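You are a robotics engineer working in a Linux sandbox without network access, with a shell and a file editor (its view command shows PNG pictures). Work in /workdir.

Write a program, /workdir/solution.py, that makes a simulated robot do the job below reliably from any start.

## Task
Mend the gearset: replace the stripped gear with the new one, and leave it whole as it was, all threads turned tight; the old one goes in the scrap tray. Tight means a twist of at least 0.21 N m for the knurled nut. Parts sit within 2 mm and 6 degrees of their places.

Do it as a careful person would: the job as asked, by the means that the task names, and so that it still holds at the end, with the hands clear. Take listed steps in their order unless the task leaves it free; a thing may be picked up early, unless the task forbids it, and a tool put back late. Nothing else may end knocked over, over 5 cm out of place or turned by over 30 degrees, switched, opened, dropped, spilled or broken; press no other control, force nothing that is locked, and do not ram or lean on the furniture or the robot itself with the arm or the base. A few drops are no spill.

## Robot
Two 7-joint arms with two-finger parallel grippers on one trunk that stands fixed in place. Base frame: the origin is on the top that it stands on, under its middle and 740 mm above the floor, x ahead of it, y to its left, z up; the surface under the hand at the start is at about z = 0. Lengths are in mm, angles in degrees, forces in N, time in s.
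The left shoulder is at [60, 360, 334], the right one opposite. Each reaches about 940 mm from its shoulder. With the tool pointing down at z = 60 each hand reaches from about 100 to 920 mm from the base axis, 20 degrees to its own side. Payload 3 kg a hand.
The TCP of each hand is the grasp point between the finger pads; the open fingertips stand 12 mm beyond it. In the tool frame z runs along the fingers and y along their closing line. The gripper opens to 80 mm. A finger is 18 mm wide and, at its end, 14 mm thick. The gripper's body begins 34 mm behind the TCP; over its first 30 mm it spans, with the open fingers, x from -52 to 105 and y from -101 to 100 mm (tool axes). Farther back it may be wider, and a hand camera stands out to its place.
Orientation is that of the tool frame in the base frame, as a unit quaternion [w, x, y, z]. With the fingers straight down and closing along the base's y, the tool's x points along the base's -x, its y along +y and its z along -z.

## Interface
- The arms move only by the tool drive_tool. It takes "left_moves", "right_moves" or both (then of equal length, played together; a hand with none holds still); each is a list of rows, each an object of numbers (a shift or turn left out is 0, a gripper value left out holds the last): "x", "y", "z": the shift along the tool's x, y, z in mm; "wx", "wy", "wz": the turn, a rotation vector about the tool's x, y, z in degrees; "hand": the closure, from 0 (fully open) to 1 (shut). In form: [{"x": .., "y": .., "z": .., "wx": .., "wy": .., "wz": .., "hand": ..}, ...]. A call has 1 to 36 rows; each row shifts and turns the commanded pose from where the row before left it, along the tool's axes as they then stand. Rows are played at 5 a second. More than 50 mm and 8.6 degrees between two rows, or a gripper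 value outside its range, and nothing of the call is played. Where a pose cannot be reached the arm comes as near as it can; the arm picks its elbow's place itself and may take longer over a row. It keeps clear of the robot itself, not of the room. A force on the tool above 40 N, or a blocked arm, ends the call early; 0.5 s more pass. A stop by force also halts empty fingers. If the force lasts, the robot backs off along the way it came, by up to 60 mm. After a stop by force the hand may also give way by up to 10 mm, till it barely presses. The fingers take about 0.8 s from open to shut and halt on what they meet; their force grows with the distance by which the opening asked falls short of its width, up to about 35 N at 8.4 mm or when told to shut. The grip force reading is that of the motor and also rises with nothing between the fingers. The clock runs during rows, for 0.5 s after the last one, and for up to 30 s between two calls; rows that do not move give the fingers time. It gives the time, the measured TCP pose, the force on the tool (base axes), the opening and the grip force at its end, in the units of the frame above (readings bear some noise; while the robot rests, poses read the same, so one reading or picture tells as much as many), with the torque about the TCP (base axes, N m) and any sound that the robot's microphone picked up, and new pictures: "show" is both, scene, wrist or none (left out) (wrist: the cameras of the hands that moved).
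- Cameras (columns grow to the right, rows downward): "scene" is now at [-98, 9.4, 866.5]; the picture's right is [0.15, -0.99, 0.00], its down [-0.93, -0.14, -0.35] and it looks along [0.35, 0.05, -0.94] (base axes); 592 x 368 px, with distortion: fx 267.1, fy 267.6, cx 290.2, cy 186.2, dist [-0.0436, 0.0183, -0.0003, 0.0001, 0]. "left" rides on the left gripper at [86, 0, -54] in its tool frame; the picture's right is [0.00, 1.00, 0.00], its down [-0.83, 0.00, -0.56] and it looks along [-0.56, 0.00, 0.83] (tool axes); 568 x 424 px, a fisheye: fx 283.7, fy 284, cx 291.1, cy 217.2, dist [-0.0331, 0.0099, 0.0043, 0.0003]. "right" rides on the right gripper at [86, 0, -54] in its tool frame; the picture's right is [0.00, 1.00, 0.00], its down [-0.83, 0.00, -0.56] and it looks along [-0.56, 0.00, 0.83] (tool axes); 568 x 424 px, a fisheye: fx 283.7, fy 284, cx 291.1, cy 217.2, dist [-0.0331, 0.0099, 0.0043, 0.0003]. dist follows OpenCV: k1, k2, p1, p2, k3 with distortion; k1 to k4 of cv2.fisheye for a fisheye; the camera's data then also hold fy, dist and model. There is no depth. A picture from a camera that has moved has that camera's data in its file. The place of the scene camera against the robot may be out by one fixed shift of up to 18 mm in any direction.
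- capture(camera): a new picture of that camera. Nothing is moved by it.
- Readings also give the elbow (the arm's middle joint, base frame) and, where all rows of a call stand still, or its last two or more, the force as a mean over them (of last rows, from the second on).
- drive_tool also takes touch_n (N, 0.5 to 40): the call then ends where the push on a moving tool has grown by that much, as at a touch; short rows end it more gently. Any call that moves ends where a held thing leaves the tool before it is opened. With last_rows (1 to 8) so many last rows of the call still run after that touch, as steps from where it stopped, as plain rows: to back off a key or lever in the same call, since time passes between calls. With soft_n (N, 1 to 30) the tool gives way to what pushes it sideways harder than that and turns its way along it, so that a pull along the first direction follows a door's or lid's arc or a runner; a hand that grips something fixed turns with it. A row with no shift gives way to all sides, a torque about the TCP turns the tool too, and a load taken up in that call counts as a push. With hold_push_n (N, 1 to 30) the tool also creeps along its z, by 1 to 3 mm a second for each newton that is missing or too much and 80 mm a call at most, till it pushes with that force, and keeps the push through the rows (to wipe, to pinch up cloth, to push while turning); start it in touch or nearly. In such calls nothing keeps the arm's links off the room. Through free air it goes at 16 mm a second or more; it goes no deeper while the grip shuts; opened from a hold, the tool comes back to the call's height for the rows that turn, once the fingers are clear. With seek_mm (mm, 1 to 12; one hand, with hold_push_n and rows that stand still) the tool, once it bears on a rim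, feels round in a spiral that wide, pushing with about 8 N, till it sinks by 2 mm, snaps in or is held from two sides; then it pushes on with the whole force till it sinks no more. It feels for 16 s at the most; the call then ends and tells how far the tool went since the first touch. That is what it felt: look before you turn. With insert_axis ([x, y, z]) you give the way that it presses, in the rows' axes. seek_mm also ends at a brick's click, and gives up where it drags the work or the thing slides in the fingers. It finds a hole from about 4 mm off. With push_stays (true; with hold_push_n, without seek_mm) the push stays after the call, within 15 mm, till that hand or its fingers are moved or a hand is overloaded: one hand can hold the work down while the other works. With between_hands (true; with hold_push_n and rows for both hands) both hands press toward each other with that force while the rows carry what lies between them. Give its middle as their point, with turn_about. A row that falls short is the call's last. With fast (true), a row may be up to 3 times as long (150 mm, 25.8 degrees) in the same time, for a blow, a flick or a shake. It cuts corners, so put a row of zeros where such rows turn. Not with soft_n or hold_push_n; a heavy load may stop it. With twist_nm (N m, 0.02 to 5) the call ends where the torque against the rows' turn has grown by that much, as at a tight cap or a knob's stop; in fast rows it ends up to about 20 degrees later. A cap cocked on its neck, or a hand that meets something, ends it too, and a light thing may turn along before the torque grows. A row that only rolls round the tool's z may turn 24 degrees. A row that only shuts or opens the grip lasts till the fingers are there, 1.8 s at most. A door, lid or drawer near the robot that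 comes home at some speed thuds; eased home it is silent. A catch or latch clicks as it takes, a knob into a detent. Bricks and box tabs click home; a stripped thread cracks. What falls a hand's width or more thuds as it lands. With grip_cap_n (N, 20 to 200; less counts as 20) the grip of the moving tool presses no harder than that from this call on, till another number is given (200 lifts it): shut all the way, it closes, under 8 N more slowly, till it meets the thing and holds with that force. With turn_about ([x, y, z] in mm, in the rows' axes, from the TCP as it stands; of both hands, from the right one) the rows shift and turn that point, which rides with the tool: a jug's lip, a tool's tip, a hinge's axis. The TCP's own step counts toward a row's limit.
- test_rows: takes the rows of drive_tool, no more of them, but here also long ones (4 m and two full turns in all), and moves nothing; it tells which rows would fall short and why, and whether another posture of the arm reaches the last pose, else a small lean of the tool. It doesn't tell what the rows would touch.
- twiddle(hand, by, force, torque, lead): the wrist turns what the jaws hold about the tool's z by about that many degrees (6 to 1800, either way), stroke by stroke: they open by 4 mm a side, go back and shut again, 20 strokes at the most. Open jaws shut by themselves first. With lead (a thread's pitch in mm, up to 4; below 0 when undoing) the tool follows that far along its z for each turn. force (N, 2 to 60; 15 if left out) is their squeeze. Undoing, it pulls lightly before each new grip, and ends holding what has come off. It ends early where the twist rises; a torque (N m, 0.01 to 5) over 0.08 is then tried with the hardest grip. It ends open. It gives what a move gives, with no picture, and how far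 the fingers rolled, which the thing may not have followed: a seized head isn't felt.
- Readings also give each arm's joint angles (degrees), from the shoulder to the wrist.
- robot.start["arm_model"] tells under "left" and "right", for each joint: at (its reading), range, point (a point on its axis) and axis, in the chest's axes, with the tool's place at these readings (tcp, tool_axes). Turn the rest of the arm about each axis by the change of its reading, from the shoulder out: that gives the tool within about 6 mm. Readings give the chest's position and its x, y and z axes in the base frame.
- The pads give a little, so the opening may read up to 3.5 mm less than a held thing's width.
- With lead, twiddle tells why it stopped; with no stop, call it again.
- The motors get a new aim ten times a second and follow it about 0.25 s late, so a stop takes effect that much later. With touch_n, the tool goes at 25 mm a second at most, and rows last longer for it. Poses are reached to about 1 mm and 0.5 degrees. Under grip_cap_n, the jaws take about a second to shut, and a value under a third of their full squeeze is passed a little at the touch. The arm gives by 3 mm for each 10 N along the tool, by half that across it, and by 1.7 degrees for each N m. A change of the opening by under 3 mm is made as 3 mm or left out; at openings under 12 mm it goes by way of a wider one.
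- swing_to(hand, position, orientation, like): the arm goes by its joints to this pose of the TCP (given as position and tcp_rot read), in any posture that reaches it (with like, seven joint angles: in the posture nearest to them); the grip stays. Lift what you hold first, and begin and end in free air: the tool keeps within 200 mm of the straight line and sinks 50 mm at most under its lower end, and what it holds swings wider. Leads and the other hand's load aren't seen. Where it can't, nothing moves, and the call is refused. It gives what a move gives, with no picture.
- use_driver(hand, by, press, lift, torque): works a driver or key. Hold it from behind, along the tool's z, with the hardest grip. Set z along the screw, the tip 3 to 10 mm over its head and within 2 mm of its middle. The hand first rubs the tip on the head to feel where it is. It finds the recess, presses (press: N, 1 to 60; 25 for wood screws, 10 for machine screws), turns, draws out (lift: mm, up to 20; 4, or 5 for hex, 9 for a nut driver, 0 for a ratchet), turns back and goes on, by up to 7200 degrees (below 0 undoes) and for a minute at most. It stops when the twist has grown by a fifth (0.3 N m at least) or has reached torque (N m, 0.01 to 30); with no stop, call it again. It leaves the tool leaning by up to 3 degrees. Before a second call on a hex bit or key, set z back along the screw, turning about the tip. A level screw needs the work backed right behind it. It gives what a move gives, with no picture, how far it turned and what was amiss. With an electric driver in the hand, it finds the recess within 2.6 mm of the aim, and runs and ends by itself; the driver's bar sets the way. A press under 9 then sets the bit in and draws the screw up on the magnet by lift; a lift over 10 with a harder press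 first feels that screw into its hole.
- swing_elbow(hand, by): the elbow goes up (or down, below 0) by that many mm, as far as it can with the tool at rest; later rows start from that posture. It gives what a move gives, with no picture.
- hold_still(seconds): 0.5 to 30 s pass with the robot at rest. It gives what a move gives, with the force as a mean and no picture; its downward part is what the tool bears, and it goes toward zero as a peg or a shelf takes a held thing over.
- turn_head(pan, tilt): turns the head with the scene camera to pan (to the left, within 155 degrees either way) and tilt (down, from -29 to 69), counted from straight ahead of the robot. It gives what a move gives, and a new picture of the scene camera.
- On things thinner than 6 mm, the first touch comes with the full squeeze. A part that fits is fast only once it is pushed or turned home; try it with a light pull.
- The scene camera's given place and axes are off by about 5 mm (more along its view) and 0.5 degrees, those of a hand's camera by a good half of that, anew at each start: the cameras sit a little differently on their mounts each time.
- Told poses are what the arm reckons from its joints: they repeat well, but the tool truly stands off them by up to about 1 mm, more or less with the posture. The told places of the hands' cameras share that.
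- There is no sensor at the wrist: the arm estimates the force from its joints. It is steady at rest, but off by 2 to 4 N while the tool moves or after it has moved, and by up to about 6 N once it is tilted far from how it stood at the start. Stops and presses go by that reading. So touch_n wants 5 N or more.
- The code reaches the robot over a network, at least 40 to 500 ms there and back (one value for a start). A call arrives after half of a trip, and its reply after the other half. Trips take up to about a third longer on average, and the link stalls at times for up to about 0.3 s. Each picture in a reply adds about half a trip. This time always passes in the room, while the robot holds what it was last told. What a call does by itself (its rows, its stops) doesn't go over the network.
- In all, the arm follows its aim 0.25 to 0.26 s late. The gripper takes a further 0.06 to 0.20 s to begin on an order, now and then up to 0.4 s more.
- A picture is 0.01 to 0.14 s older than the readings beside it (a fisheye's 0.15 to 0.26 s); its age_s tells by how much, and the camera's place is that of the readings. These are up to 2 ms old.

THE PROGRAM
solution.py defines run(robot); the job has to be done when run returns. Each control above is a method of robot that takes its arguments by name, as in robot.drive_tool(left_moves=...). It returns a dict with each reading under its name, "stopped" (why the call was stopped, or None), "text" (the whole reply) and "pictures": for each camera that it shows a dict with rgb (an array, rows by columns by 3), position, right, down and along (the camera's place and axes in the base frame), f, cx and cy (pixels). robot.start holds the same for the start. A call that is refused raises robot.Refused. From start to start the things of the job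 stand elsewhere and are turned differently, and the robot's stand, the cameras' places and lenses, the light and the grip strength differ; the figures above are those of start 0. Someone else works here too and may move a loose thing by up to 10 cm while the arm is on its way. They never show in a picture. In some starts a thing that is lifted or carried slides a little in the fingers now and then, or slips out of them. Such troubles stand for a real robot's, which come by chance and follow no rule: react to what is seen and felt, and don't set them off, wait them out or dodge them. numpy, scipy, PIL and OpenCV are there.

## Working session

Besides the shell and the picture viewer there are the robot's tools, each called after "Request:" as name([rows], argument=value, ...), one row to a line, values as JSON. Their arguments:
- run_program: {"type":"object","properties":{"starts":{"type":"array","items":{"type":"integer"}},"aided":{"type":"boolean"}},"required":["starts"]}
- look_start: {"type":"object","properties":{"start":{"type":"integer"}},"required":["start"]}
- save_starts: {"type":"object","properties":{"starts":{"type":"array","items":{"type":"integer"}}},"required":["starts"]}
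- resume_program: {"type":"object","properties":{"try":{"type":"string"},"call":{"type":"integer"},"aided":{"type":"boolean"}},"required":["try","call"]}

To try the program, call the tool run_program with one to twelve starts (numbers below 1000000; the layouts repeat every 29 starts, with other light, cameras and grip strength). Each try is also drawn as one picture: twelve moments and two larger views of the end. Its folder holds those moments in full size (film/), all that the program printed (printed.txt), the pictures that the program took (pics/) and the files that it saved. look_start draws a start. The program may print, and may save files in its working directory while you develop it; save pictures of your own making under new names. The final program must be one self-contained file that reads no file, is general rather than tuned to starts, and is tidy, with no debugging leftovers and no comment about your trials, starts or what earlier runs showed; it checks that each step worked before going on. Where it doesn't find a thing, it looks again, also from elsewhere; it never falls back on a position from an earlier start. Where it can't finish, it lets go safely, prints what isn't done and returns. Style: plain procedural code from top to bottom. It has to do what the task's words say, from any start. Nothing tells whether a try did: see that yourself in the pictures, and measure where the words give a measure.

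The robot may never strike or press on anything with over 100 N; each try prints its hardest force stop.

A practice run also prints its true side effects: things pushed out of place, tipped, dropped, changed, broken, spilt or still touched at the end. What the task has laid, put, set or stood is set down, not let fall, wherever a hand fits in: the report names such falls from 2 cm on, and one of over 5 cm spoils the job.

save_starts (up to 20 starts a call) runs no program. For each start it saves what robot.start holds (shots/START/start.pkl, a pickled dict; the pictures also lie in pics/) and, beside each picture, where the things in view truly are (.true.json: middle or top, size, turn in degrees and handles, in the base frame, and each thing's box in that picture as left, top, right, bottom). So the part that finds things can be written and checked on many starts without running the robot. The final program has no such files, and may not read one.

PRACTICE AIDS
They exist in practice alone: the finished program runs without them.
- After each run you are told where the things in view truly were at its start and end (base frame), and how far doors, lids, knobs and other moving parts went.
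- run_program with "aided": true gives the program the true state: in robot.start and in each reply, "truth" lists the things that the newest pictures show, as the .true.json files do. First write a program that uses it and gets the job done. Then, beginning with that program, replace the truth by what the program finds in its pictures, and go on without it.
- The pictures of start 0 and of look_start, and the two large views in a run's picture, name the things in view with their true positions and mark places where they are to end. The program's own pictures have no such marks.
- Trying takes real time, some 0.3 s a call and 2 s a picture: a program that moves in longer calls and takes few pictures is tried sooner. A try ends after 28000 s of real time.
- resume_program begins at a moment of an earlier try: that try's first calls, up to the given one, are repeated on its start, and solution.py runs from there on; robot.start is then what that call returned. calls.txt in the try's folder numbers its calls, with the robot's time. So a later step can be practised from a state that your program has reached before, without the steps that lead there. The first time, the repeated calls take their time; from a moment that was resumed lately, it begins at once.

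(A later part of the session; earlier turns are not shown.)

Request:
run_program(starts=[0,2,4,7,10,12,13,15,17,18,21,24], aided=true)

```text
start 0: the program ran to its end; ended at 27 s after 18 calls; force stops 0; side effects: none; picture: runs/007_start0/film.png
truly, at the start (base frame, mm): new gear middle [113.0, -166.0, 7.0], turned -23.0 degrees; planet gear middle [263.0, 29.0, 72.0], turned -90.0 degrees; planet gear middle [263.0, 91.0, 72.0], turned -90.0 degrees; retainer plate middle [236.0, 60.0, 87.0], turned -90.0 degrees; spacer sleeve middle [245.0, 60.0, 103.0], turned -90.0 degrees; knurled nut middle [245.0, 60.0, 117.0], turned -90.0 degrees; stripped gear middle [209.0, 60.0, 72.0], turned -90.0 degrees; scrap top [267.0, 249.0, 4.0], turned -62.0 degrees; lid middle [690.0, 420.0, 153.0], turned -90.0 degrees; gear leaflet middle [560.0, 32.0, 133.0], turned -98.0 degrees; lubricant can middle [690.0, 420.0, 81.0], turned -90.0 degrees; scrap tray middle [267.0, 249.0, 14.0], turned -62.0 degrees; yellow parts bin middle [620.0, -410.0, 63.0], turned -87.0 degrees
truly, at the end (base frame, mm): new gear middle [113.0, -166.0, 7.0], turned -23.0 degrees; planet gear middle [263.0, 29.0, 72.0], turned -90.0 degrees; planet gear middle [263.0, 91.0, 72.0], turned -90.0 degrees; retainer plate middle [236.0, 60.0, 87.0], turned -90.0 degrees; knurled nut middle [245.0, 60.0, 117.0], turned -90.0 degrees; stripped gear middle [209.0, 60.0, 72.0], turned -90.0 degrees; scrap top [267.0, 249.0, 4.0], turned -62.0 degrees; scrap tray middle [267.0, 249.0, 14.0], turned -62.0 degrees; gear leaflet middle [560.0, 32.0, 133.0], turned -98.0 degrees; lid middle [690.0, 420.0, 153.0], turned -90.0 degrees; lubricant can middle [690.0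, 420.0, 81.0], turned -90.0 degrees; enamel mug middle [235.0, -310.0, 40.0], turned -177.0 degrees
-0.07] w=80.2 g=0.0 j=[34.9, -3.5, 31.5, 144.2, 3.3, 38.9, -116.3] stop=None
   TRUTH cal [('new gear', [113.0, -166.0, 7.0], -23.0, 0), ('planet gear', [263.0, 29.0, 72.0], -90.0, 0), ('planet gear', [263.0, 91.0, 72.0], -90.0, 0), ('retainer plate', [236.0, 60.0, 87.0], -90.0, 0), ('spacer sleeve', [245.0, 60.0, 103.0], -90.0, 0), ('knurled nut', [245.0, 60.0, 117.0], -90.0, 0), ('stripped gear', [209.0, 60.0, 72.0], -90.0, 0)]
   t=18.2 p=[244.9, 59.1, 149.2] q=[0.0, 1.0, 0.0, -0.002] F=[-0.5, -1.6, -0.6] M=[0.25, -0.07, -0.07] w=80.2 g=0.0 j=[34.5, 4.4, 31.1, 145.5, -4.0, 30.9, -111.0] stop=None
   TRUTH cal [('new gear', [113.0, -166.0, 7.0], -23.0, 0), ('planet gear', [263.0, 29.0, 72.0], -90.0, 0), ('planet gear', [263.0, 91.0, 72.0], -90.0, 0), ('retainer plate', [236.0, 60.0, 87.0], -90.0, 0), ('spacer sleeve', [245.0, 60.0, 103.0], -90.0, 0), ('knurled nut', [245.0, 60.0, 117.0], -90.0, 0), ('stripped gear', [209.0, 60.0, 72.0], -90.0, 0)]
   t=21.5 p=[244.9, 59.7, 149.4] q=[-0.002, 0.708, -0.707, -0.001] F=[0.6, 0.0, -0.1] M=[0.07, 0.15, 0.13] w=80.2 g=0.1 j=[39.3, 4.2, 26.4, 145.5, -3.7, 30.5, -21.2] stop=None
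   TRUTH cal [('new gear', [113.0, -166.0, 7.0], -23.0, 0), ('planet gear', [263.0, 29.0, 72.0], -90.0, 0), ('planet gear', [263.0, 91.0, 72.0], -90.0, 0), ('retainer plate', [236.0, 60.0, 87.0], -90.0, 0), ('spacer sleeve', [245.0, 60.0, 103.0], -90.0, 0), ('knurled nut', [245.0, 60.0, 117.0], -90.0, 0), ('stripped gear', [209.0, 60.0, 72.0], -90.0, 0)]
   t=24.8 p=[245.0, 59.2, 149.4] q=[0.0, -0.001, 1.0, 0.0] F=[-0.8, 0.1, 0.8] M=[0.06, 0.03, 0.06] w=80.2 g=0.0 j=[43.7, 4.1, 22.1, 145.4, -3.0, 30.9, 68.3] stop=None
   TRUTH cal [('new gear', [113.0, -166.0, 7.0], -23.0, 0), ('planet gear', [263.0, 29.0, 72.0], -90.0, 0), ('planet gear', [263.0, 91.0, 72.0], -90.0, 0), ('retainer plate', [236.0, 60.0, 87.0], -90.0, 0), ('spacer sleeve', [245.0, 60.0, 103.0], -90.0, 0), ('knurled nut', [245.0, 60.0, 117.0], -90.0, 0), ('stripped gear', [209.0, 60.0, 72.0], -90.0, 0)]
   t=26.4 p=[264.7, 59.7, 190.0] q=[-0.217, -0.001, 0.976, 0.0] F=[0.4, -0.8, -0.7] M=[0.2, 0.29, -0.11] w=80.2 g=0.1 j=[36.5, 6.4, 21.0, 132.9, 22.4, 57.3, 42.6] stop=None
   TRUTH cal [('new gear', [113.0, -166.0, 7.0], -23.0, 0), ('planet gear', [263.0, 29.0, 72.0], -90.0, 0), ('planet gear', [263.0, 91.0, 72.0], -90.0, 0), ('retainer plate', [236.0, 60.0, 87.0], -90.0, 0), ('knurled nut', [245.0, 60.0, 117.0], -90.0, 0), ('stripped gear', [209.0, 60.0, 72.0], -90.0, 0)]

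start 2: the program ran to its end; ended at 31 s after 18 calls; force stops 0; side effects: none; picture: runs/007_start2/film.png
truly, at the start (base frame, mm): new gear middle [81.0, -77.0, 7.0], turned 140.0 degrees; planet gear middle [263.0, -121.0, 72.0], turned -90.0 degrees; planet gear middle [263.0, -58.0, 72.0], turned -90.0 degrees; retainer plate middle [236.0, -90.0, 87.0], turned -90.0 degrees; spacer sleeve middle [245.0, -90.0, 103.0], turned -90.0 degrees; knurled nut middle [245.0, -90.0, 117.0], turned -90.0 degrees; stripped gear middle [209.0, -90.0, 72.0], turned -90.0 degrees; scrap top [160.0, 59.0, 4.0], turned -123.0 degrees; lid middle [690.0, 270.0, 153.0], turned -90.0 degrees; enamel mug middle [235.0, -460.0, 40.0], turned -177.0 degrees; gear leaflet middle [517.0, -139.0, 133.0], turned -80.0 degrees; lubricant can middle [690.0, 270.0, 81.0], turned -90.0 degrees; yellow parts bin middle [620.0, -560.0, 63.0], turned -87.0 degrees
truly, at the end (base frame, mm): new gear middle [81.0, -77.0, 7.0], turned 140.0 degrees; planet gear middle [263.0, -121.0, 72.0], turned -90.0 degrees; planet gear middle [263.0, -58.0, 72.0], turned -90.0 degrees; retainer plate middle [236.0, -90.0, 87.0], turned -90.0 degrees; spacer sleeve middle [245.0, -90.0, 103.0], turned -90.0 degrees; knurled nut middle [245.0, -90.0, 117.0], turned -90.0 degrees; stripped gear middle [209.0, -90.0, 72.0], turned -90.0 degrees; scrap top [160.0, 59.0, 4.0], turned -123.0 degrees; scrap tray middle [160.0, 59.0, 14.0], turned -123.0 degrees; gear leaflet middle [517.0, -139.0, 133.0], turned -80.0 degrees; enamel mug middle [235.0, -460.0, 40.0], turned -177.0 degrees; yellow parts bin middle [620.0, -560.0, 63.0], turned -87.0 degrees
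.2, 138.8, -1.3, 40.1, -111.2] stop=None
   TRUTH cal [('new gear', [81.0, -77.0, 7.0], 140.0, 0), ('planet gear', [263.0, -121.0, 72.0], -90.0, 0), ('planet gear', [263.0, -58.0, 72.0], -90.0, 0), ('retainer plate', [236.0, -90.0, 87.0], -90.0, 0), ('spacer sleeve', [245.0, -90.0, 103.0], -90.0, 0), ('knurled nut', [245.0, -90.0, 117.0], -90.0, 0), ('stripped gear', [209.0, -90.0, 72.0], -90.0, 0)]
   t=20.7 p=[244.1, -89.8, 150.3] q=[0.0, 1.0, 0.002, -0.002] F=[-0.3, -0.2, 1.0] M=[0.18, -0.15, 0.22] w=79.9 g=0.0 j=[25.8, 9.8, 40.9, 139.9, -11.4, 33.2, -104.0] stop=None
   TRUTH cal [('new gear', [81.0, -77.0, 7.0], 140.0, 0), ('planet gear', [263.0, -121.0, 72.0], -90.0, 0), ('planet gear', [263.0, -58.0, 72.0], -90.0, 0), ('retainer plate', [236.0, -90.0, 87.0], -90.0, 0), ('spacer sleeve', [245.0, -90.0, 103.0], -90.0, 0), ('knurled nut', [245.0, -90.0, 117.0], -90.0, 0), ('stripped gear', [209.0, -90.0, 72.0], -90.0, 0)]
   t=24.4 p=[244.8, -89.8, 150.2] q=[-0.002, 0.706, 0.708, -0.001] F=[-0.4, -0.4, -0.8] M=[0.17, -0.28, 0.04] w=79.9 g=0.0 j=[36.1, 8.7, 30.9, 139.9, -7.9, 33.0, -16.6] stop=None
   TRUTH cal [('new gear', [81.0, -77.0, 7.0], 140.0, 0), ('planet gear', [263.0, -121.0, 72.0], -90.0, 0), ('planet gear', [263.0, -58.0, 72.0], -90.0, 0), ('retainer plate', [236.0, -90.0, 87.0], -90.0, 0), ('spacer sleeve', [245.0, -90.0, 103.0], -90.0, 0), ('knurled nut', [245.0, -90.0, 117.0], -90.0, 0), ('stripped gear', [209.0, -90.0, 72.0], -90.0, 0)]
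   t=28.1 p=[245.0, -90.0, 150.5] q=[0.0, 0.001, 1.0, -0.002] F=[-0.7, -0.3, -0.1] M=[0.04, -0.16, -0.04] w=79.9 g=0.0 j=[44.8, 7.9, 22.3, 140.2, -5.5, 32.4, 71.4] stop=None
   TRUTH cal [('new gear', [81.0, -77.0, 7.0], 140.0, 0), ('planet gear', [263.0, -121.0, 72.0], -90.0, 0), ('planet gear', [263.0, -58.0, 72.0], -90.0, 0), ('retainer plate', [236.0, -90.0, 87.0], -90.0, 0), ('spacer sleeve', [245.0, -90.0, 103.0], -90.0, 0), ('knurled nut', [245.0, -90.0, 117.0], -90.0, 0), ('stripped gear', [209.0, -90.0, 72.0], -90.0, 0)]
   t=30.2 p=[264.2, -90.7, 191.0] q=[-0.215, 0.001, 0.977, 0.0] F=[0.1, -0.2, -0.4] M=[0.18, 0.0, 0.08] w=79.9 g=0.0 j=[35.4, 10.3, 24.2, 128.1, 20.5, 57.1, 46.1] stop=None
   TRUTH cal [('new gear', [81.0, -77.0, 7.0], 140.0, 0), ('planet gear', [263.0, -121.0, 72.0], -90.0, 0), ('planet gear', [263.0, -58.0, 72.0], -90.0, 0), ('retainer plate', [236.0, -90.0, 87.0], -90.0, 0), ('knurled nut', [245.0, -90.0, 117.0], -90.0, 0), ('stripped gear', [209.0, -90.0, 72.0], -90.0, 0)]

start 4: the program ran to its end; ended at 28 s after 18 calls; force stops 0; side effects: none; picture: runs/007_start4/film.png
truly, at the start (base frame, mm): new gear middle [161.0, -116.0, 7.0], turned -159.0 degrees; planet gear middle [213.0, 29.0, 72.0], turned -90.0 degrees; planet gear middle [213.0, 91.0, 72.0], turned -90.0 degrees; retainer plate middle [186.0, 60.0, 87.0], turned -90.0 degrees; spacer sleeve middle [195.0, 60.0, 103.0], turned -90.0 degrees; knurled nut middle [195.0, 60.0, 117.0], turned -90.0 degrees; stripped gear middle [159.0, 60.0, 72.0], turned -90.0 degrees; scrap top [232.0, 286.0, 4.0], turned -93.0 degrees; lid middle [640.0, 420.0, 153.0], turned -90.0 degrees; lubricant can middle [640.0, 420.0, 81.0], turned -90.0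 degrees; gear leaflet middle [449.0, 162.0, 133.0], turned -79.0 degrees; scrap tray middle [232.0, 286.0, 14.0], turned -93.0 degrees
truly, at the end (base frame, mm): new gear middle [161.0, -116.0, 7.0], turned -159.0 degrees; planet gear middle [213.0, 29.0, 72.0], turned -90.0 degrees; planet gear middle [213.0, 91.0, 72.0], turned -90.0 degrees; retainer plate middle [186.0, 60.0, 87.0], turned -90.0 degrees; knurled nut middle [195.0, 60.0, 117.0], turned -90.0 degrees; stripped gear middle [159.0, 60.0, 72.0], turned -90.0 degrees; scrap top [232.0, 286.0, 4.0], turned -93.0 degrees; gear leaflet middle [449.0, 162.0, 133.0], turned -79.0 degrees; scrap tray middle [232.0, 286.0, 14.0], turned -93.0 degrees; lid middle [640.0, 420.0, 153.0], turned -90.0 degrees; enamel mug middle [186.0, -261.0, 35.0], turned -61.0 degrees; lubricant can middle [640.0, 420.0, 81.0], turned -90.0 degrees
.1 g=0.1 j=[46.2, -6.8, 26.4, 147.7, 4.8, 38.2, -111.1] stop=None
   TRUTH cal [('new gear', [161.0, -116.0, 7.0], -159.0, 0), ('planet gear', [213.0, 29.0, 72.0], -90.0, 0), ('planet gear', [213.0, 91.0, 72.0], -90.0, 0), ('retainer plate', [186.0, 60.0, 87.0], -90.0, 0), ('spacer sleeve', [195.0, 60.0, 103.0], -90.0, 0), ('knurled nut', [195.0, 60.0, 117.0], -90.0, 0), ('stripped gear', [159.0, 60.0, 72.0], -90.0, 0)]
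   t=19.0 p=[194.1, 59.0, 150.3] q=[-0.001, 1.0, 0.003, 0.0] F=[-1.6, -1.1, -0.1] M=[0.15, -0.28, 0.22] w=80.1 g=0.0 j=[45.3, 1.2, 26.8, 148.9, -1.1, 30.0, -107.3] stop=None
   TRUTH cal [('new gear', [161.0, -116.0, 7.0], -159.0, 0), ('planet gear', [213.0, 29.0, 72.0], -90.0, 0), ('planet gear', [213.0, 91.0, 72.0], -90.0, 0), ('retainer plate', [186.0, 60.0, 87.0], -90.0, 0), ('spacer sleeve', [195.0, 60.0, 103.0], -90.0, 0), ('knurled nut', [195.0, 60.0, 117.0], -90.0, 0), ('stripped gear', [159.0, 60.0, 72.0], -90.0, 0)]
   t=22.4 p=[194.3, 59.3, 150.3] q=[0.001, -0.706, 0.708, -0.001] F=[-1.0, 1.5, 0.9] M=[-0.22, -0.24, 0.09] w=80.1 g=0.0 j=[46.0, 1.2, 26.1, 148.9, -1.4, 30.0, -16.6] stop=None
   TRUTH cal [('new gear', [161.0, -116.0, 7.0], -159.0, 0), ('planet gear', [213.0, 29.0, 72.0], -90.0, 0), ('planet gear', [213.0, 91.0, 72.0], -90.0, 0), ('retainer plate', [186.0, 60.0, 87.0], -90.0, 0), ('spacer sleeve', [195.0, 60.0, 103.0], -90.0, 0), ('knurled nut', [195.0, 60.0, 117.0], -90.0, 0), ('stripped gear', [159.0, 60.0, 72.0], -90.0, 0)]
   t=25.8 p=[194.3, 59.1, 150.2] q=[-0.001, 0.0, 1.0, 0.002] F=[-0.6, 0.7, -2.2] M=[-0.05, -0.07, 0.06] w=80.1 g=0.0 j=[46.7, 1.2, 25.3, 149.0, -0.8, 29.8, 72.7] stop=None
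   TRUTH cal [('new gear', [161.0, -116.0, 7.0], -159.0, 0), ('planet gear', [213.0, 29.0, 72.0], -90.0, 0), ('planet gear', [213.0, 91.0, 72.0], -90.0, 0), ('retainer plate', [186.0, 60.0, 87.0], -90.0, 0), ('spacer sleeve', [195.0, 60.0, 103.0], -90.0, 0), ('knurled nut', [195.0, 60.0, 117.0], -90.0, 0), ('stripped gear', [159.0, 60.0, 72.0], -90.0, 0)]
   t=27.6 p=[214.3, 59.0, 190.7] q=[-0.218, 0.0, 0.976, 0.003] F=[-1.1, 0.1, -2.2] M=[0.07, -0.08, 0.0] w=80.1 g=0.0 j=[41.1, 2.0, 21.5, 138.4, 26.9, 54.8, 44.1] stop=None
   TRUTH cal [('new gear', [161.0, -116.0, 7.0], -159.0, 0), ('planet gear', [213.0, 29.0, 72.0], -90.0, 0), ('planet gear', [213.0, 91.0, 72.0], -90.0, 0), ('retainer plate', [186.0, 60.0, 87.0], -90.0, 0), ('knurled nut', [195.0, 60.0, 117.0], -90.0, 0), ('stripped gear', [159.0, 60.0, 72.0], -90.0, 0)]

start 7: the program ran to its end; ended at 28 s after 18 calls; force stops 0; side effects: none; picture: runs/007_start7/film.png
truly, at the start (base frame, mm): new gear middle [326.0, -153.0, 7.0], turned -55.0 degrees; planet gear middle [263.0, -71.0, 72.0], turned -90.0 degrees; planet gear middle [263.0, -9.0, 72.0], turned -90.0 degrees; retainer plate middle [236.0, -40.0, 87.0], turned -90.0 degrees; spacer sleeve middle [245.0, -40.0, 103.0], turned -90.0 degrees; knurled nut middle [245.0, -40.0, 117.0], turned -90.0 degrees; stripped gear middle [209.0, -40.0, 72.0], turned -90.0 degrees; scrap top [275.0, 179.0, 4.0], turned -91.0 degrees; lid middle [690.0, 320.0, 153.0], turned -90.0 degrees; lubricant can middle [690.0, 320.0, 81.0], turned -90.0 degrees; gear leaflet middle [546.0, 16.0, 133.0], turned -105.0 degrees; yellow parts bin middle [620.0, -510.0, 63.0], turned -87.0 degrees; enamel mug middle [235.0, -410.0, 40.0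], turned -177.0 degrees
truly, at the end (base frame, mm): new gear middle [326.0, -153.0, 7.0], turned -55.0 degrees; planet gear middle [263.0, -71.0, 72.0], turned -90.0 degrees; planet gear middle [263.0, -9.0, 72.0], turned -90.0 degrees; retainer plate middle [236.0, -40.0, 87.0], turned -90.0 degrees; spacer sleeve middle [245.0, -40.0, 103.0], turned -90.0 degrees; knurled nut middle [245.0, -40.0, 117.0], turned -90.0 degrees; stripped gear middle [209.0, -40.0, 72.0], turned -90.0 degrees; scrap top [275.0, 179.0, 4.0], turned -91.0 degrees; scrap tray middle [275.0, 179.0, 14.0], turned -91.0 degrees; gear leaflet middle [546.0, 16.0, 133.0], turned -105.0 degrees; enamel mug middle [235.0, -410.0, 40.0], turned -177.0 degrees; yellow parts bin middle [620.0, -510.0, 63.0], turned -87.0 degrees
-6.6, 31.3, 147.3, 5.5, 38.6, -118.9] stop=None
   TRUTH cal [('new gear', [326.0, -153.0, 7.0], -55.0, 0), ('planet gear', [263.0, -71.0, 72.0], -90.0, 0), ('planet gear', [263.0, -9.0, 72.0], -90.0, 0), ('retainer plate', [236.0, -40.0, 87.0], -90.0, 0), ('spacer sleeve', [245.0, -40.0, 103.0], -90.0, 0), ('knurled nut', [245.0, -40.0, 117.0], -90.0, 0), ('stripped gear', [209.0, -40.0, 72.0], -90.0, 0)]
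   t=18.9 p=[244.4, -40.3, 149.3] q=[-0.001, 1.0, 0.0, -0.001] F=[-1.3, -0.5, -0.8] M=[0.1, -0.22, -0.08] w=80.1 g=0.0 j=[33.4, 1.6, 31.6, 148.7, -1.6, 30.1, -113.6] stop=None
   TRUTH cal [('new gear', [326.0, -153.0, 7.0], -55.0, 0), ('planet gear', [263.0, -71.0, 72.0], -90.0, 0), ('planet gear', [263.0, -9.0, 72.0], -90.0, 0), ('retainer plate', [236.0, -40.0, 87.0], -90.0, 0), ('spacer sleeve', [245.0, -40.0, 103.0], -90.0, 0), ('knurled nut', [245.0, -40.0, 117.0], -90.0, 0), ('stripped gear', [209.0, -40.0, 72.0], -90.0, 0)]
   t=22.4 p=[244.7, -40.4, 149.3] q=[0.0, 0.707, 0.707, -0.001] F=[-1.5, 0.1, 2.2] M=[0.09, -0.11, -0.03] w=80.1 g=0.1 j=[35.2, 1.6, 29.8, 148.8, -1.4, 29.8, -23.8] stop=None
   TRUTH cal [('new gear', [326.0, -153.0, 7.0], -55.0, 0), ('planet gear', [263.0, -71.0, 72.0], -90.0, 0), ('planet gear', [263.0, -9.0, 72.0], -90.0, 0), ('retainer plate', [236.0, -40.0, 87.0], -90.0, 0), ('spacer sleeve', [245.0, -40.0, 103.0], -90.0, 0), ('knurled nut', [245.0, -40.0, 117.0], -90.0, 0), ('stripped gear', [209.0, -40.0, 72.0], -90.0, 0)]
   t=25.9 p=[244.5, -40.0, 149.1] q=[0.0, 0.0, 1.0, 0.0] F=[-2.5, 0.7, 1.0] M=[-0.14, -0.4, -0.03] w=80.1 g=0.1 j=[37.0, 1.5, 28.1, 148.8, -1.4, 29.9, 66.3] stop=None
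   TRUTH cal [('new gear', [326.0, -153.0, 7.0], -55.0, 0), ('planet gear', [263.0, -71.0, 72.0], -90.0, 0), ('planet gear', [263.0, -9.0, 72.0], -90.0, 0), ('retainer plate', [236.0, -40.0, 87.0], -90.0, 0), ('spacer sleeve', [245.0, -40.0, 103.0], -90.0, 0), ('knurled nut', [245.0, -40.0, 117.0], -90.0, 0), ('stripped gear', [209.0, -40.0, 72.0], -90.0, 0)]
   t=27.8 p=[264.1, -40.9, 189.6] q=[-0.217, 0.002, 0.976, 0.0] F=[-1.1, -1.1, -1.0] M=[0.12, -0.09, -0.21] w=80.1 g=0.0 j=[31.3, 4.0, 24.9, 135.9, 22.7, 57.1, 41.0] stop=None
   TRUTH cal [('new gear', [326.0, -153.0, 7.0], -55.0, 0), ('planet gear', [263.0, -71.0, 72.0], -90.0, 0), ('planet gear', [263.0, -9.0, 72.0], -90.0, 0), ('retainer plate', [236.0, -40.0, 87.0], -90.0, 0), ('knurled nut', [245.0, -40.0, 117.0], -90.0, 0), ('stripped gear', [209.0, -40.0, 72.0], -90.0, 0)]

start 10: the program ran to its end; ended at 28 s after 18 calls; force stops 0; side effects: none; picture: runs/007_start10/film.png
truly, at the start (base frame, mm): new gear middle [399.0, -200.0, 7.0], turned 101.0 degrees; planet gear middle [263.0, -71.0, 72.0], turned -90.0 degrees; planet gear middle [263.0, -9.0, 72.0], turned -90.0 degrees; retainer plate middle [236.0, -40.0, 87.0], turned -90.0 degrees; spacer sleeve middle [245.0, -40.0, 103.0], turned -90.0 degrees; knurled nut middle [245.0, -40.0, 117.0], turned -90.0 degrees; stripped gear middle [209.0, -40.0, 72.0], turned -90.0 degrees; scrap top [130.0, 166.0, 4.0], turned -80.0 degrees; lid middle [690.0, 320.0, 153.0], turned -90.0 degrees; lubricant can middle [690.0, 320.0, 81.0], turned -90.0 degrees; yellow parts bin middle [620.0, -510.0, 63.0], turned -87.0 degrees; gear leaflet middle [439.0, 71.0, 133.0], turned -82.0 degrees; enamel mug middle [235.0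, -410.0, 40.0], turned -177.0 degrees
truly, at the end (base frame, mm): new gear middle [399.0, -200.0, 7.0], turned 101.0 degrees; planet gear middle [263.0, -71.0, 72.0], turned -90.0 degrees; planet gear middle [263.0, -9.0, 72.0], turned -90.0 degrees; retainer plate middle [236.0, -40.0, 87.0], turned -90.0 degrees; spacer sleeve middle [245.0, -40.0, 103.0], turned -90.0 degrees; knurled nut middle [245.0, -40.0, 117.0], turned -90.0 degrees; stripped gear middle [209.0, -40.0, 72.0], turned -90.0 degrees; scrap top [130.0, 166.0, 4.0], turned -80.0 degrees; gear leaflet middle [439.0, 71.0, 133.0], turned -82.0 degrees; scrap tray middle [130.0, 166.0, 14.0], turned -80.0 degrees; enamel mug middle [235.0, -410.0, 40.0], turned -177.0 degrees; yellow parts bin middle [620.0, -510.0, 63.0], turned -87.0 degrees
.4, 147.4, 5.0, 38.5, -118.5] stop=None
   TRUTH cal [('new gear', [399.0, -200.0, 7.0], 101.0, 0), ('planet gear', [263.0, -71.0, 72.0], -90.0, 0), ('planet gear', [263.0, -9.0, 72.0], -90.0, 0), ('retainer plate', [236.0, -40.0, 87.0], -90.0, 0), ('spacer sleeve', [245.0, -40.0, 103.0], -90.0, 0), ('knurled nut', [245.0, -40.0, 117.0], -90.0, 0), ('stripped gear', [209.0, -40.0, 72.0], -90.0, 0)]
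   t=18.8 p=[244.1, -40.3, 150.0] q=[-0.001, 1.0, -0.001, -0.001] F=[0.1, -0.1, 1.2] M=[-0.12, 0.05, 0.02] w=79.9 g=0.0 j=[36.4, 1.4, 28.7, 148.7, -1.3, 30.2, -113.8] stop=None
   TRUTH cal [('new gear', [399.0, -200.0, 7.0], 101.0, 0), ('planet gear', [263.0, -71.0, 72.0], -90.0, 0), ('planet gear', [263.0, -9.0, 72.0], -90.0, 0), ('retainer plate', [236.0, -40.0, 87.0], -90.0, 0), ('spacer sleeve', [245.0, -40.0, 103.0], -90.0, 0), ('knurled nut', [245.0, -40.0, 117.0], -90.0, 0), ('stripped gear', [209.0, -40.0, 72.0], -90.0, 0)]
   t=22.2 p=[244.8, -40.3, 150.0] q=[0.0, 0.706, 0.708, 0.0] F=[-0.3, 0.3, 0.7] M=[-0.04, -0.04, 0.09] w=79.9 g=0.0 j=[37.6, 1.4, 27.4, 148.8, -1.2, 30.0, -23.7] stop=None
   TRUTH cal [('new gear', [399.0, -200.0, 7.0], 101.0, 0), ('planet gear', [263.0, -71.0, 72.0], -90.0, 0), ('planet gear', [263.0, -9.0, 72.0], -90.0, 0), ('retainer plate', [236.0, -40.0, 87.0], -90.0, 0), ('spacer sleeve', [245.0, -40.0, 103.0], -90.0, 0), ('knurled nut', [245.0, -40.0, 117.0], -90.0, 0), ('stripped gear', [209.0, -40.0, 72.0], -90.0, 0)]
   t=25.7 p=[245.0, -40.5, 149.8] q=[-0.001, -0.002, 1.0, -0.001] F=[-0.2, 0.0, -0.3] M=[0.05, -0.11, 0.04] w=79.9 g=0.0 j=[38.9, 1.4, 26.1, 148.7, -1.0, 30.0, 66.0] stop=None
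   TRUTH cal [('new gear', [399.0, -200.0, 7.0], 101.0, 0), ('planet gear', [263.0, -71.0, 72.0], -90.0, 0), ('planet gear', [263.0, -9.0, 72.0], -90.0, 0), ('retainer plate', [236.0, -40.0, 87.0], -90.0, 0), ('spacer sleeve', [245.0, -40.0, 103.0], -90.0, 0), ('knurled nut', [245.0, -40.0, 117.0], -90.0, 0), ('stripped gear', [209.0, -40.0, 72.0], -90.0, 0)]
   t=27.5 p=[264.2, -40.3, 189.7] q=[-0.216, -0.001, 0.976, -0.002] F=[-0.9, 0.3, -1.0] M=[-0.16, 0.0, 0.03] w=79.9 g=0.1 j=[33.4, 3.6, 22.9, 136.3, 23.2, 56.8, 40.9] stop=None
   TRUTH cal [('new gear', [399.0, -200.0, 7.0], 101.0, 0), ('planet gear', [263.0, -71.0, 72.0], -90.0, 0), ('planet gear', [263.0, -9.0, 72.0], -90.0, 0), ('retainer plate', [236.0, -40.0, 87.0], -90.0, 0), ('knurled nut', [245.0, -40.0, 117.0], -90.0, 0), ('stripped gear', [209.0, -40.0, 72.0], -90.0, 0)]

start 12: the program ran to its end; ended at 28 s after 18 calls; force stops 0; side effects: none; picture: runs/007_start12/film.png
truly, at the start (base frame, mm): new gear middle [45.0, -207.0, 7.0], turned 152.0 degrees; planet gear middle [263.0, -171.0, 72.0], turned -90.0 degrees; planet gear middle [263.0, -108.0, 72.0], turned -90.0 degrees; retainer plate middle [236.0, -140.0, 87.0], turned -90.0 degrees; spacer sleeve middle [245.0, -140.0, 103.0], turned -90.0 degrees; knurled nut middle [245.0, -140.0, 117.0], turned -90.0 degrees; stripped gear middle [209.0, -140.0, 72.0], turned -90.0 degrees; scrap top [160.0, 38.0, 4.0], turned -78.0 degrees; gear leaflet middle [512.0, -172.0, 133.0], turned -96.0 degrees; enamel mug middle [235.0, -510.0, 40.0], turned -177.0 degrees; yellow parts bin middle [620.0, -610.0, 63.0], turned -87.0 degrees; lid middle [690.0, 220.0, 153.0], turned -90.0 degrees
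truly, at the end (base frame, mm): new gear middle [45.0, -207.0, 7.0], turned 152.0 degrees; planet gear middle [263.0, -171.0, 72.0], turned -90.0 degrees; planet gear middle [263.0, -108.0, 72.0], turned -90.0 degrees; retainer plate middle [236.0, -140.0, 87.0], turned -90.0 degrees; spacer sleeve middle [245.0, -140.0, 103.0], turned -90.0 degrees; knurled nut middle [245.0, -140.0, 117.0], turned -90.0 degrees; stripped gear middle [209.0, -140.0, 72.0], turned -90.0 degrees; scrap top [160.0, 38.0, 4.0], turned -78.0 degrees; gear leaflet middle [512.0, -172.0, 133.0], turned -96.0 degrees; scrap tray middle [160.0, 38.0, 14.0], turned -78.0 degrees; enamel mug middle [235.0, -510.0, 40.0], turned -177.0 degrees
 stop=None
   TRUTH cal [('new gear', [45.0, -207.0, 7.0], 152.0, 0), ('planet gear', [263.0, -171.0, 72.0], -90.0, 0), ('planet gear', [263.0, -108.0, 72.0], -90.0, 0), ('retainer plate', [236.0, -140.0, 87.0], -90.0, 0), ('spacer sleeve', [245.0, -140.0, 103.0], -90.0, 0), ('knurled nut', [245.0, -140.0, 117.0], -90.0, 0), ('stripped gear', [209.0, -140.0, 72.0], -90.0, 0)]
   t=19.9 p=[244.6, -140.4, 149.7] q=[0.001, 1.0, 0.001, 0.0] F=[-0.5, 0.1, 0.5] M=[0.03, -0.05, 0.08] w=80.1 g=0.0 j=[-4.2, 52.1, 77.6, 125.8, -62.7, 60.1, -70.0] stop=None
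   TRUTH cal [('new gear', [45.0, -207.0, 7.0], 152.0, 0), ('planet gear', [263.0, -171.0, 72.0], -90.0, 0), ('planet gear', [263.0, -108.0, 72.0], -90.0, 0), ('retainer plate', [236.0, -140.0, 87.0], -90.0, 0), ('spacer sleeve', [245.0, -140.0, 103.0], -90.0, 0), ('knurled nut', [245.0, -140.0, 117.0], -90.0, 0), ('stripped gear', [209.0, -140.0, 72.0], -90.0, 0)]
   t=23.2 p=[244.2, -140.3, 150.2] q=[0.0, 0.707, 0.707, 0.001] F=[0.2, -0.5, -0.8] M=[0.06, 0.01, 0.06] w=80.1 g=0.0 j=[1.4, 37.9, 69.4, 127.2, -49.2, 49.6, 12.8] stop=None
   TRUTH cal [('new gear', [45.0, -207.0, 7.0], 152.0, 0), ('planet gear', [263.0, -171.0, 72.0], -90.0, 0), ('planet gear', [263.0, -108.0, 72.0], -90.0, 0), ('retainer plate', [236.0, -140.0, 87.0], -90.0, 0), ('spacer sleeve', [245.0, -140.0, 103.0], -90.0, 0), ('knurled nut', [245.0, -140.0, 117.0], -90.0, 0), ('stripped gear', [209.0, -140.0, 72.0], -90.0, 0)]
   t=26.6 p=[244.5, -140.4, 150.2] q=[0.001, -0.002, 1.0, 0.0] F=[0.1, -0.6, 0.1] M=[0.17, -0.06, -0.07] w=80.1 g=0.0 j=[12.5, 25.4, 56.8, 129.1, -33.1, 41.3, 92.8] stop=None
   TRUTH cal [('new gear', [45.0, -207.0, 7.0], 152.0, 0), ('planet gear', [263.0, -171.0, 72.0], -90.0, 0), ('planet gear', [263.0, -108.0, 72.0], -90.0, 0), ('retainer plate', [236.0, -140.0, 87.0], -90.0, 0), ('spacer sleeve', [245.0, -140.0, 103.0], -90.0, 0), ('knurled nut', [245.0, -140.0, 117.0], -90.0, 0), ('stripped gear', [209.0, -140.0, 72.0], -90.0, 0)]
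   t=28.4 p=[264.2, -140.2, 190.2] q=[-0.217, 0.003, 0.976, -0.003] F=[0.6, 2.1, -0.6] M=[-0.25, 0.2, -0.01] w=80.1 g=0.1 j=[-1.5, 36.6, 67.5, 119.7, -12.9, 57.0, 72.6] stop=None
   TRUTH cal [('new gear', [45.0, -207.0, 7.0], 152.0, 0), ('planet gear', [263.0, -171.0, 72.0], -90.0, 0), ('planet gear', [263.0, -108.0, 72.0], -90.0, 0), ('retainer plate', [236.0, -140.0, 87.0], -90.0, 0), ('knurled nut', [245.0, -140.0, 117.0], -90.0, 0), ('stripped gear', [209.0, -140.0, 72.0], -90.0, 0)]

start 13: the program ran to its end; ended at 30 s after 18 calls; force stops 0; side effects: none; picture: runs/007_start13/film.png
truly, at the start (base frame, mm): new gear middle [39.0, -87.0, 7.0], turned -10.0 degrees; planet gear middle [213.0, -21.0, 72.0], turned -90.0 degrees; planet gear middle [213.0, 42.0, 72.0], turned -90.0 degrees; retainer plate middle [186.0, 10.0, 87.0], turned -90.0 degrees; knurled nut middle [195.0, 10.0, 117.0], turned -90.0 degrees; stripped gear middle [159.0, 10.0, 72.0], turned -90.0 degrees; scrap top [189.0, 228.0, 4.0], turned -106.0 degrees; lid middle [640.0, 370.0, 153.0], turned -90.0 degrees; gear leaflet middle [377.0, -13.0, 133.0], turned -90.0 degrees; lubricant can middle [640.0, 370.0, 81.0], turned -90.0 degrees
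truly, at the end (base frame, mm): new gear middle [39.0, -87.0, 7.0], turned -10.0 degrees; planet gear middle [213.0, -21.0, 72.0], turned -90.0 degrees; planet gear middle [213.0, 42.0, 72.0], turned -90.0 degrees; retainer plate middle [186.0, 10.0, 87.0], turned -90.0 degrees; knurled nut middle [195.0, 10.0, 117.0], turned -90.0 degrees; stripped gear middle [159.0, 10.0, 72.0], turned -90.0 degrees; scrap top [189.0, 228.0, 4.0], turned -106.0 degrees; gear leaflet middle [377.0, -13.0, 133.0], turned -90.0 degrees; scrap tray middle [189.0, 228.0, 14.0], turned -106.0 degrees; lid middle [640.0, 370.0, 153.0], turned -90.0 degrees; lubricant can middle [640.0, 370.0, 81.0], turned -90.0 degrees
, 0.0, 0.11] w=80.1 g=0.1 j=[57.6, -13.9, 13.0, 156.0, 5.3, 37.7, -114.1] stop=None
   TRUTH cal [('new gear', [39.0, -87.0, 7.0], -10.0, 0), ('planet gear', [213.0, -21.0, 72.0], -90.0, 0), ('planet gear', [213.0, 42.0, 72.0], -90.0, 0), ('retainer plate', [186.0, 10.0, 87.0], -90.0, 0), ('spacer sleeve', [195.0, 10.0, 103.0], -90.0, 0), ('knurled nut', [195.0, 10.0, 117.0], -90.0, 0), ('stripped gear', [159.0, 10.0, 72.0], -90.0, 0)]
   t=20.1 p=[195.0, 9.2, 149.3] q=[0.0, 1.0, 0.001, -0.001] F=[-0.2, -0.1, 0.5] M=[-0.09, -0.14, 0.06] w=80.1 g=0.0 j=[56.7, -5.7, 13.8, 157.5, 3.2, 28.1, -112.5] stop=None
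   TRUTH cal [('new gear', [39.0, -87.0, 7.0], -10.0, 0), ('planet gear', [213.0, -21.0, 72.0], -90.0, 0), ('planet gear', [213.0, 42.0, 72.0], -90.0, 0), ('retainer plate', [186.0, 10.0, 87.0], -90.0, 0), ('spacer sleeve', [195.0, 10.0, 103.0], -90.0, 0), ('knurled nut', [195.0, 10.0, 117.0], -90.0, 0), ('stripped gear', [159.0, 10.0, 72.0], -90.0, 0)]
   t=23.7 p=[194.9, 8.6, 149.9] q=[-0.002, 0.708, -0.707, -0.001] F=[0.2, -0.4, -1.1] M=[0.17, 0.0, 0.16] w=80.1 g=0.0 j=[49.1, -6.2, 21.7, 157.6, 4.9, 28.0, -23.7] stop=None
   TRUTH cal [('new gear', [39.0, -87.0, 7.0], -10.0, 0), ('planet gear', [213.0, -21.0, 72.0], -90.0, 0), ('planet gear', [213.0, 42.0, 72.0], -90.0, 0), ('retainer plate', [186.0, 10.0, 87.0], -90.0, 0), ('spacer sleeve', [195.0, 10.0, 103.0], -90.0, 0), ('knurled nut', [195.0, 10.0, 117.0], -90.0, 0), ('stripped gear', [159.0, 10.0, 72.0], -90.0, 0)]
   t=27.3 p=[195.0, 8.8, 149.7] q=[0.0, 0.0, 1.0, 0.001] F=[-0.1, 1.1, 1.4] M=[-0.17, 0.0, 0.15] w=80.1 g=0.0 j=[40.8, -6.5, 30.4, 157.5, 7.0, 28.2, 64.9] stop=None
   TRUTH cal [('new gear', [39.0, -87.0, 7.0], -10.0, 0), ('planet gear', [213.0, -21.0, 72.0], -90.0, 0), ('planet gear', [213.0, 42.0, 72.0], -90.0, 0), ('retainer plate', [186.0, 10.0, 87.0], -90.0, 0), ('spacer sleeve', [195.0, 10.0, 103.0], -90.0, 0), ('knurled nut', [195.0, 10.0, 117.0], -90.0, 0), ('stripped gear', [159.0, 10.0, 72.0], -90.0, 0)]
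   t=29.3 p=[214.9, 9.6, 189.9] q=[-0.214, 0.001, 0.977, 0.003] F=[0.0, 1.0, 0.3] M=[-0.25, -0.05, 0.21] w=80.1 g=0.2 j=[39.7, -4.9, 20.1, 146.2, 28.5, 54.9, 39.6] stop=None
   TRUTH cal [('new gear', [39.0, -87.0, 7.0], -10.0, 0), ('planet gear', [213.0, -21.0, 72.0], -90.0, 0), ('planet gear', [213.0, 42.0, 72.0], -90.0, 0), ('retainer plate', [186.0, 10.0, 87.0], -90.0, 0), ('knurled nut', [195.0, 10.0, 117.0], -90.0, 0), ('stripped gear', [159.0, 10.0, 72.0], -90.0, 0)]

start 15: the program ran to its end; ended at 31 s after 18 calls; force stops 0; side effects: none; picture: runs/007_start15/film.png
truly, at the start (base frame, mm): new gear middle [252.0, -193.0, 7.0], turned -94.0 degrees; planet gear middle [263.0, 29.0, 72.0], turned -90.0 degrees; planet gear middle [263.0, 91.0, 72.0], turned -90.0 degrees; retainer plate middle [236.0, 60.0, 87.0], turned -90.0 degrees; knurled nut middle [245.0, 60.0, 117.0], turned -90.0 degrees; stripped gear middle [209.0, 60.0, 72.0], turned -90.0 degrees; scrap top [211.0, 239.0, 4.0], turned -98.0 degrees; lid middle [690.0, 420.0, 153.0], turned -90.0 degrees; gear leaflet middle [427.0, -30.0, 133.0], turned -90.0 degrees; lubricant can middle [690.0, 420.0, 81.0], turned -90.0 degrees; yellow parts bin middle [620.0, -410.0, 63.0], turned -87.0 degrees
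truly, at the end (base frame, mm): new gear middle [252.0, -193.0, 7.0], turned -94.0 degrees; planet gear middle [263.0, 29.0, 72.0], turned -90.0 degrees; planet gear middle [263.0, 91.0, 72.0], turned -90.0 degrees; retainer plate middle [236.0, 60.0, 87.0], turned -90.0 degrees; knurled nut middle [245.0, 60.0, 117.0], turned -90.0 degrees; stripped gear middle [209.0, 60.0, 72.0], turned -90.0 degrees; scrap top [211.0, 239.0, 4.0], turned -98.0 degrees; gear leaflet middle [427.0, -30.0, 133.0], turned -90.0 degrees; scrap tray middle [211.0, 239.0, 14.0], turned -98.0 degrees; lid middle [690.0, 420.0, 153.0], turned -90.0 degrees; lubricant can middle [690.0, 420.0, 81.0], turned -90.0 degrees; enamel mug middle [235.0, -310.0, 40.0], turned -177.0 degrees
 w=80.1 g=0.0 j=[35.4, -3.3, 31.0, 143.9, 2.9, 39.3, -115.7] stop=None
   TRUTH cal [('new gear', [252.0, -193.0, 7.0], -94.0, 0), ('planet gear', [263.0, 29.0, 72.0], -90.0, 0), ('planet gear', [263.0, 91.0, 72.0], -90.0, 0), ('retainer plate', [236.0, 60.0, 87.0], -90.0, 0), ('spacer sleeve', [245.0, 60.0, 103.0], -90.0, 0), ('knurled nut', [245.0, 60.0, 117.0], -90.0, 0), ('stripped gear', [209.0, 60.0, 72.0], -90.0, 0)]
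   t=21.1 p=[244.7, 60.2, 149.7] q=[0.002, 1.0, -0.002, -0.002] F=[-1.7, -0.1, 1.1] M=[-0.21, -0.26, -0.02] w=80.1 g=0.0 j=[35.1, 4.4, 30.7, 145.2, -4.2, 31.4, -110.6] stop=None
   TRUTH cal [('new gear', [252.0, -193.0, 7.0], -94.0, 0), ('planet gear', [263.0, 29.0, 72.0], -90.0, 0), ('planet gear', [263.0, 91.0, 72.0], -90.0, 0), ('retainer plate', [236.0, 60.0, 87.0], -90.0, 0), ('spacer sleeve', [245.0, 60.0, 103.0], -90.0, 0), ('knurled nut', [245.0, 60.0, 117.0], -90.0, 0), ('stripped gear', [209.0, 60.0, 72.0], -90.0, 0)]
   t=24.9 p=[244.7, 59.9, 149.7] q=[0.001, -0.707, 0.707, -0.001] F=[1.3, 1.0, 1.6] M=[-0.21, 0.13, -0.06] w=80.1 g=0.0 j=[39.8, 4.1, 26.0, 145.5, -3.9, 30.8, -20.9] stop=None
   TRUTH cal [('new gear', [252.0, -193.0, 7.0], -94.0, 0), ('planet gear', [263.0, 29.0, 72.0], -90.0, 0), ('planet gear', [263.0, 91.0, 72.0], -90.0, 0), ('retainer plate', [236.0, 60.0, 87.0], -90.0, 0), ('spacer sleeve', [245.0, 60.0, 103.0], -90.0, 0), ('knurled nut', [245.0, 60.0, 117.0], -90.0, 0), ('stripped gear', [209.0, 60.0, 72.0], -90.0, 0)]
   t=28.7 p=[245.0, 60.3, 149.8] q=[0.002, -0.001, 1.0, 0.0] F=[1.8, 0.4, 1.4] M=[-0.01, 0.12, -0.1] w=80.1 g=0.1 j=[44.2, 4.0, 21.7, 145.3, -3.2, 30.9, 68.5] stop=None
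   TRUTH cal [('new gear', [252.0, -193.0, 7.0], -94.0, 0), ('planet gear', [263.0, 29.0, 72.0], -90.0, 0), ('planet gear', [263.0, 91.0, 72.0], -90.0, 0), ('retainer plate', [236.0, 60.0, 87.0], -90.0, 0), ('spacer sleeve', [245.0, 60.0, 103.0], -90.0, 0), ('knurled nut', [245.0, 60.0, 117.0], -90.0, 0), ('stripped gear', [209.0, 60.0, 72.0], -90.0, 0)]
   t=30.9 p=[264.3, 60.0, 189.8] q=[-0.22, -0.002, 0.976, 0.0] F=[1.0, 0.1, 0.4] M=[-0.25, 0.04, -0.17] w=80.1 g=0.0 j=[36.8, 6.4, 20.7, 132.8, 22.6, 57.5, 42.5] stop=None
   TRUTH cal [('new gear', [252.0, -193.0, 7.0], -94.0, 0), ('planet gear', [263.0, 29.0, 72.0], -90.0, 0), ('planet gear', [263.0, 91.0, 72.0], -90.0, 0), ('retainer plate', [236.0, 60.0, 87.0], -90.0, 0), ('knurled nut', [245.0, 60.0, 117.0], -90.0, 0), ('stripped gear', [209.0, 60.0, 72.0], -90.0, 0)]

start 17: the program ran to its end; ended at 27 s after 18 calls; force stops 0; side effects: none; picture: runs/007_start17/film.png
truly, at the start (base frame, mm): new gear middle [95.0, -120.0, 7.0], turned 27.0 degrees; planet gear middle [213.0, -21.0, 72.0], turned -90.0 degrees; planet gear middle [213.0, 41.0, 72.0], turned -90.0 degrees; retainer plate middle [186.0, 10.0, 87.0], turned -90.0 degrees; knurled nut middle [195.0, 10.0, 117.0], turned -90.0 degrees; stripped gear middle [159.0, 10.0, 72.0], turned -90.0 degrees; scrap top [90.0, 196.0, 4.0], turned -58.0 degrees; lid middle [640.0, 370.0, 153.0], turned -90.0 degrees; lubricant can middle [640.0, 370.0, 81.0], turned -90.0 degrees; yellow parts bin middle [572.0, -458.0, 63.0], turned -87.0 degrees
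truly, at the end (base frame, mm): new gear middle [95.0, -120.0, 7.0], turned 27.0 degrees; planet gear middle [213.0, -21.0, 72.0], turned -90.0 degrees; planet gear middle [213.0, 41.0, 72.0], turned -90.0 degrees; retainer plate middle [186.0, 10.0, 87.0], turned -90.0 degrees; knurled nut middle [195.0, 10.0, 117.0], turned -90.0 degrees; stripped gear middle [159.0, 10.0, 72.0], turned -90.0 degrees; scrap top [90.0, 196.0, 4.0], turned -58.0 degrees; gear leaflet middle [410.0, -54.0, 133.0], turned -106.0 degrees; scrap tray middle [90.0, 196.0, 14.0], turned -58.0 degrees; lid middle [640.0, 370.0, 153.0], turned -90.0 degrees; lubricant can middle [640.0, 370.0, 81.0], turned -90.0 degrees
w=79.9 g=0.1 j=[49.8, -14.2, 21.2, 155.8, 8.1, 37.8, -115.9] stop=None
   TRUTH cal [('new gear', [95.0, -120.0, 7.0], 27.0, 0), ('planet gear', [213.0, -21.0, 72.0], -90.0, 0), ('planet gear', [213.0, 41.0, 72.0], -90.0, 0), ('retainer plate', [186.0, 10.0, 87.0], -90.0, 0), ('spacer sleeve', [195.0, 10.0, 103.0], -90.0, 0), ('knurled nut', [195.0, 10.0, 117.0], -90.0, 0), ('stripped gear', [159.0, 10.0, 72.0], -90.0, 0)]
   t=18.9 p=[196.0, 10.5, 149.6] q=[0.001, 1.0, -0.002, 0.001] F=[-0.5, -1.1, 1.2] M=[0.03, 0.02, 0.16] w=79.9 g=0.1 j=[48.3, -5.8, 22.4, 157.2, 4.3, 28.3, -113.0] stop=None
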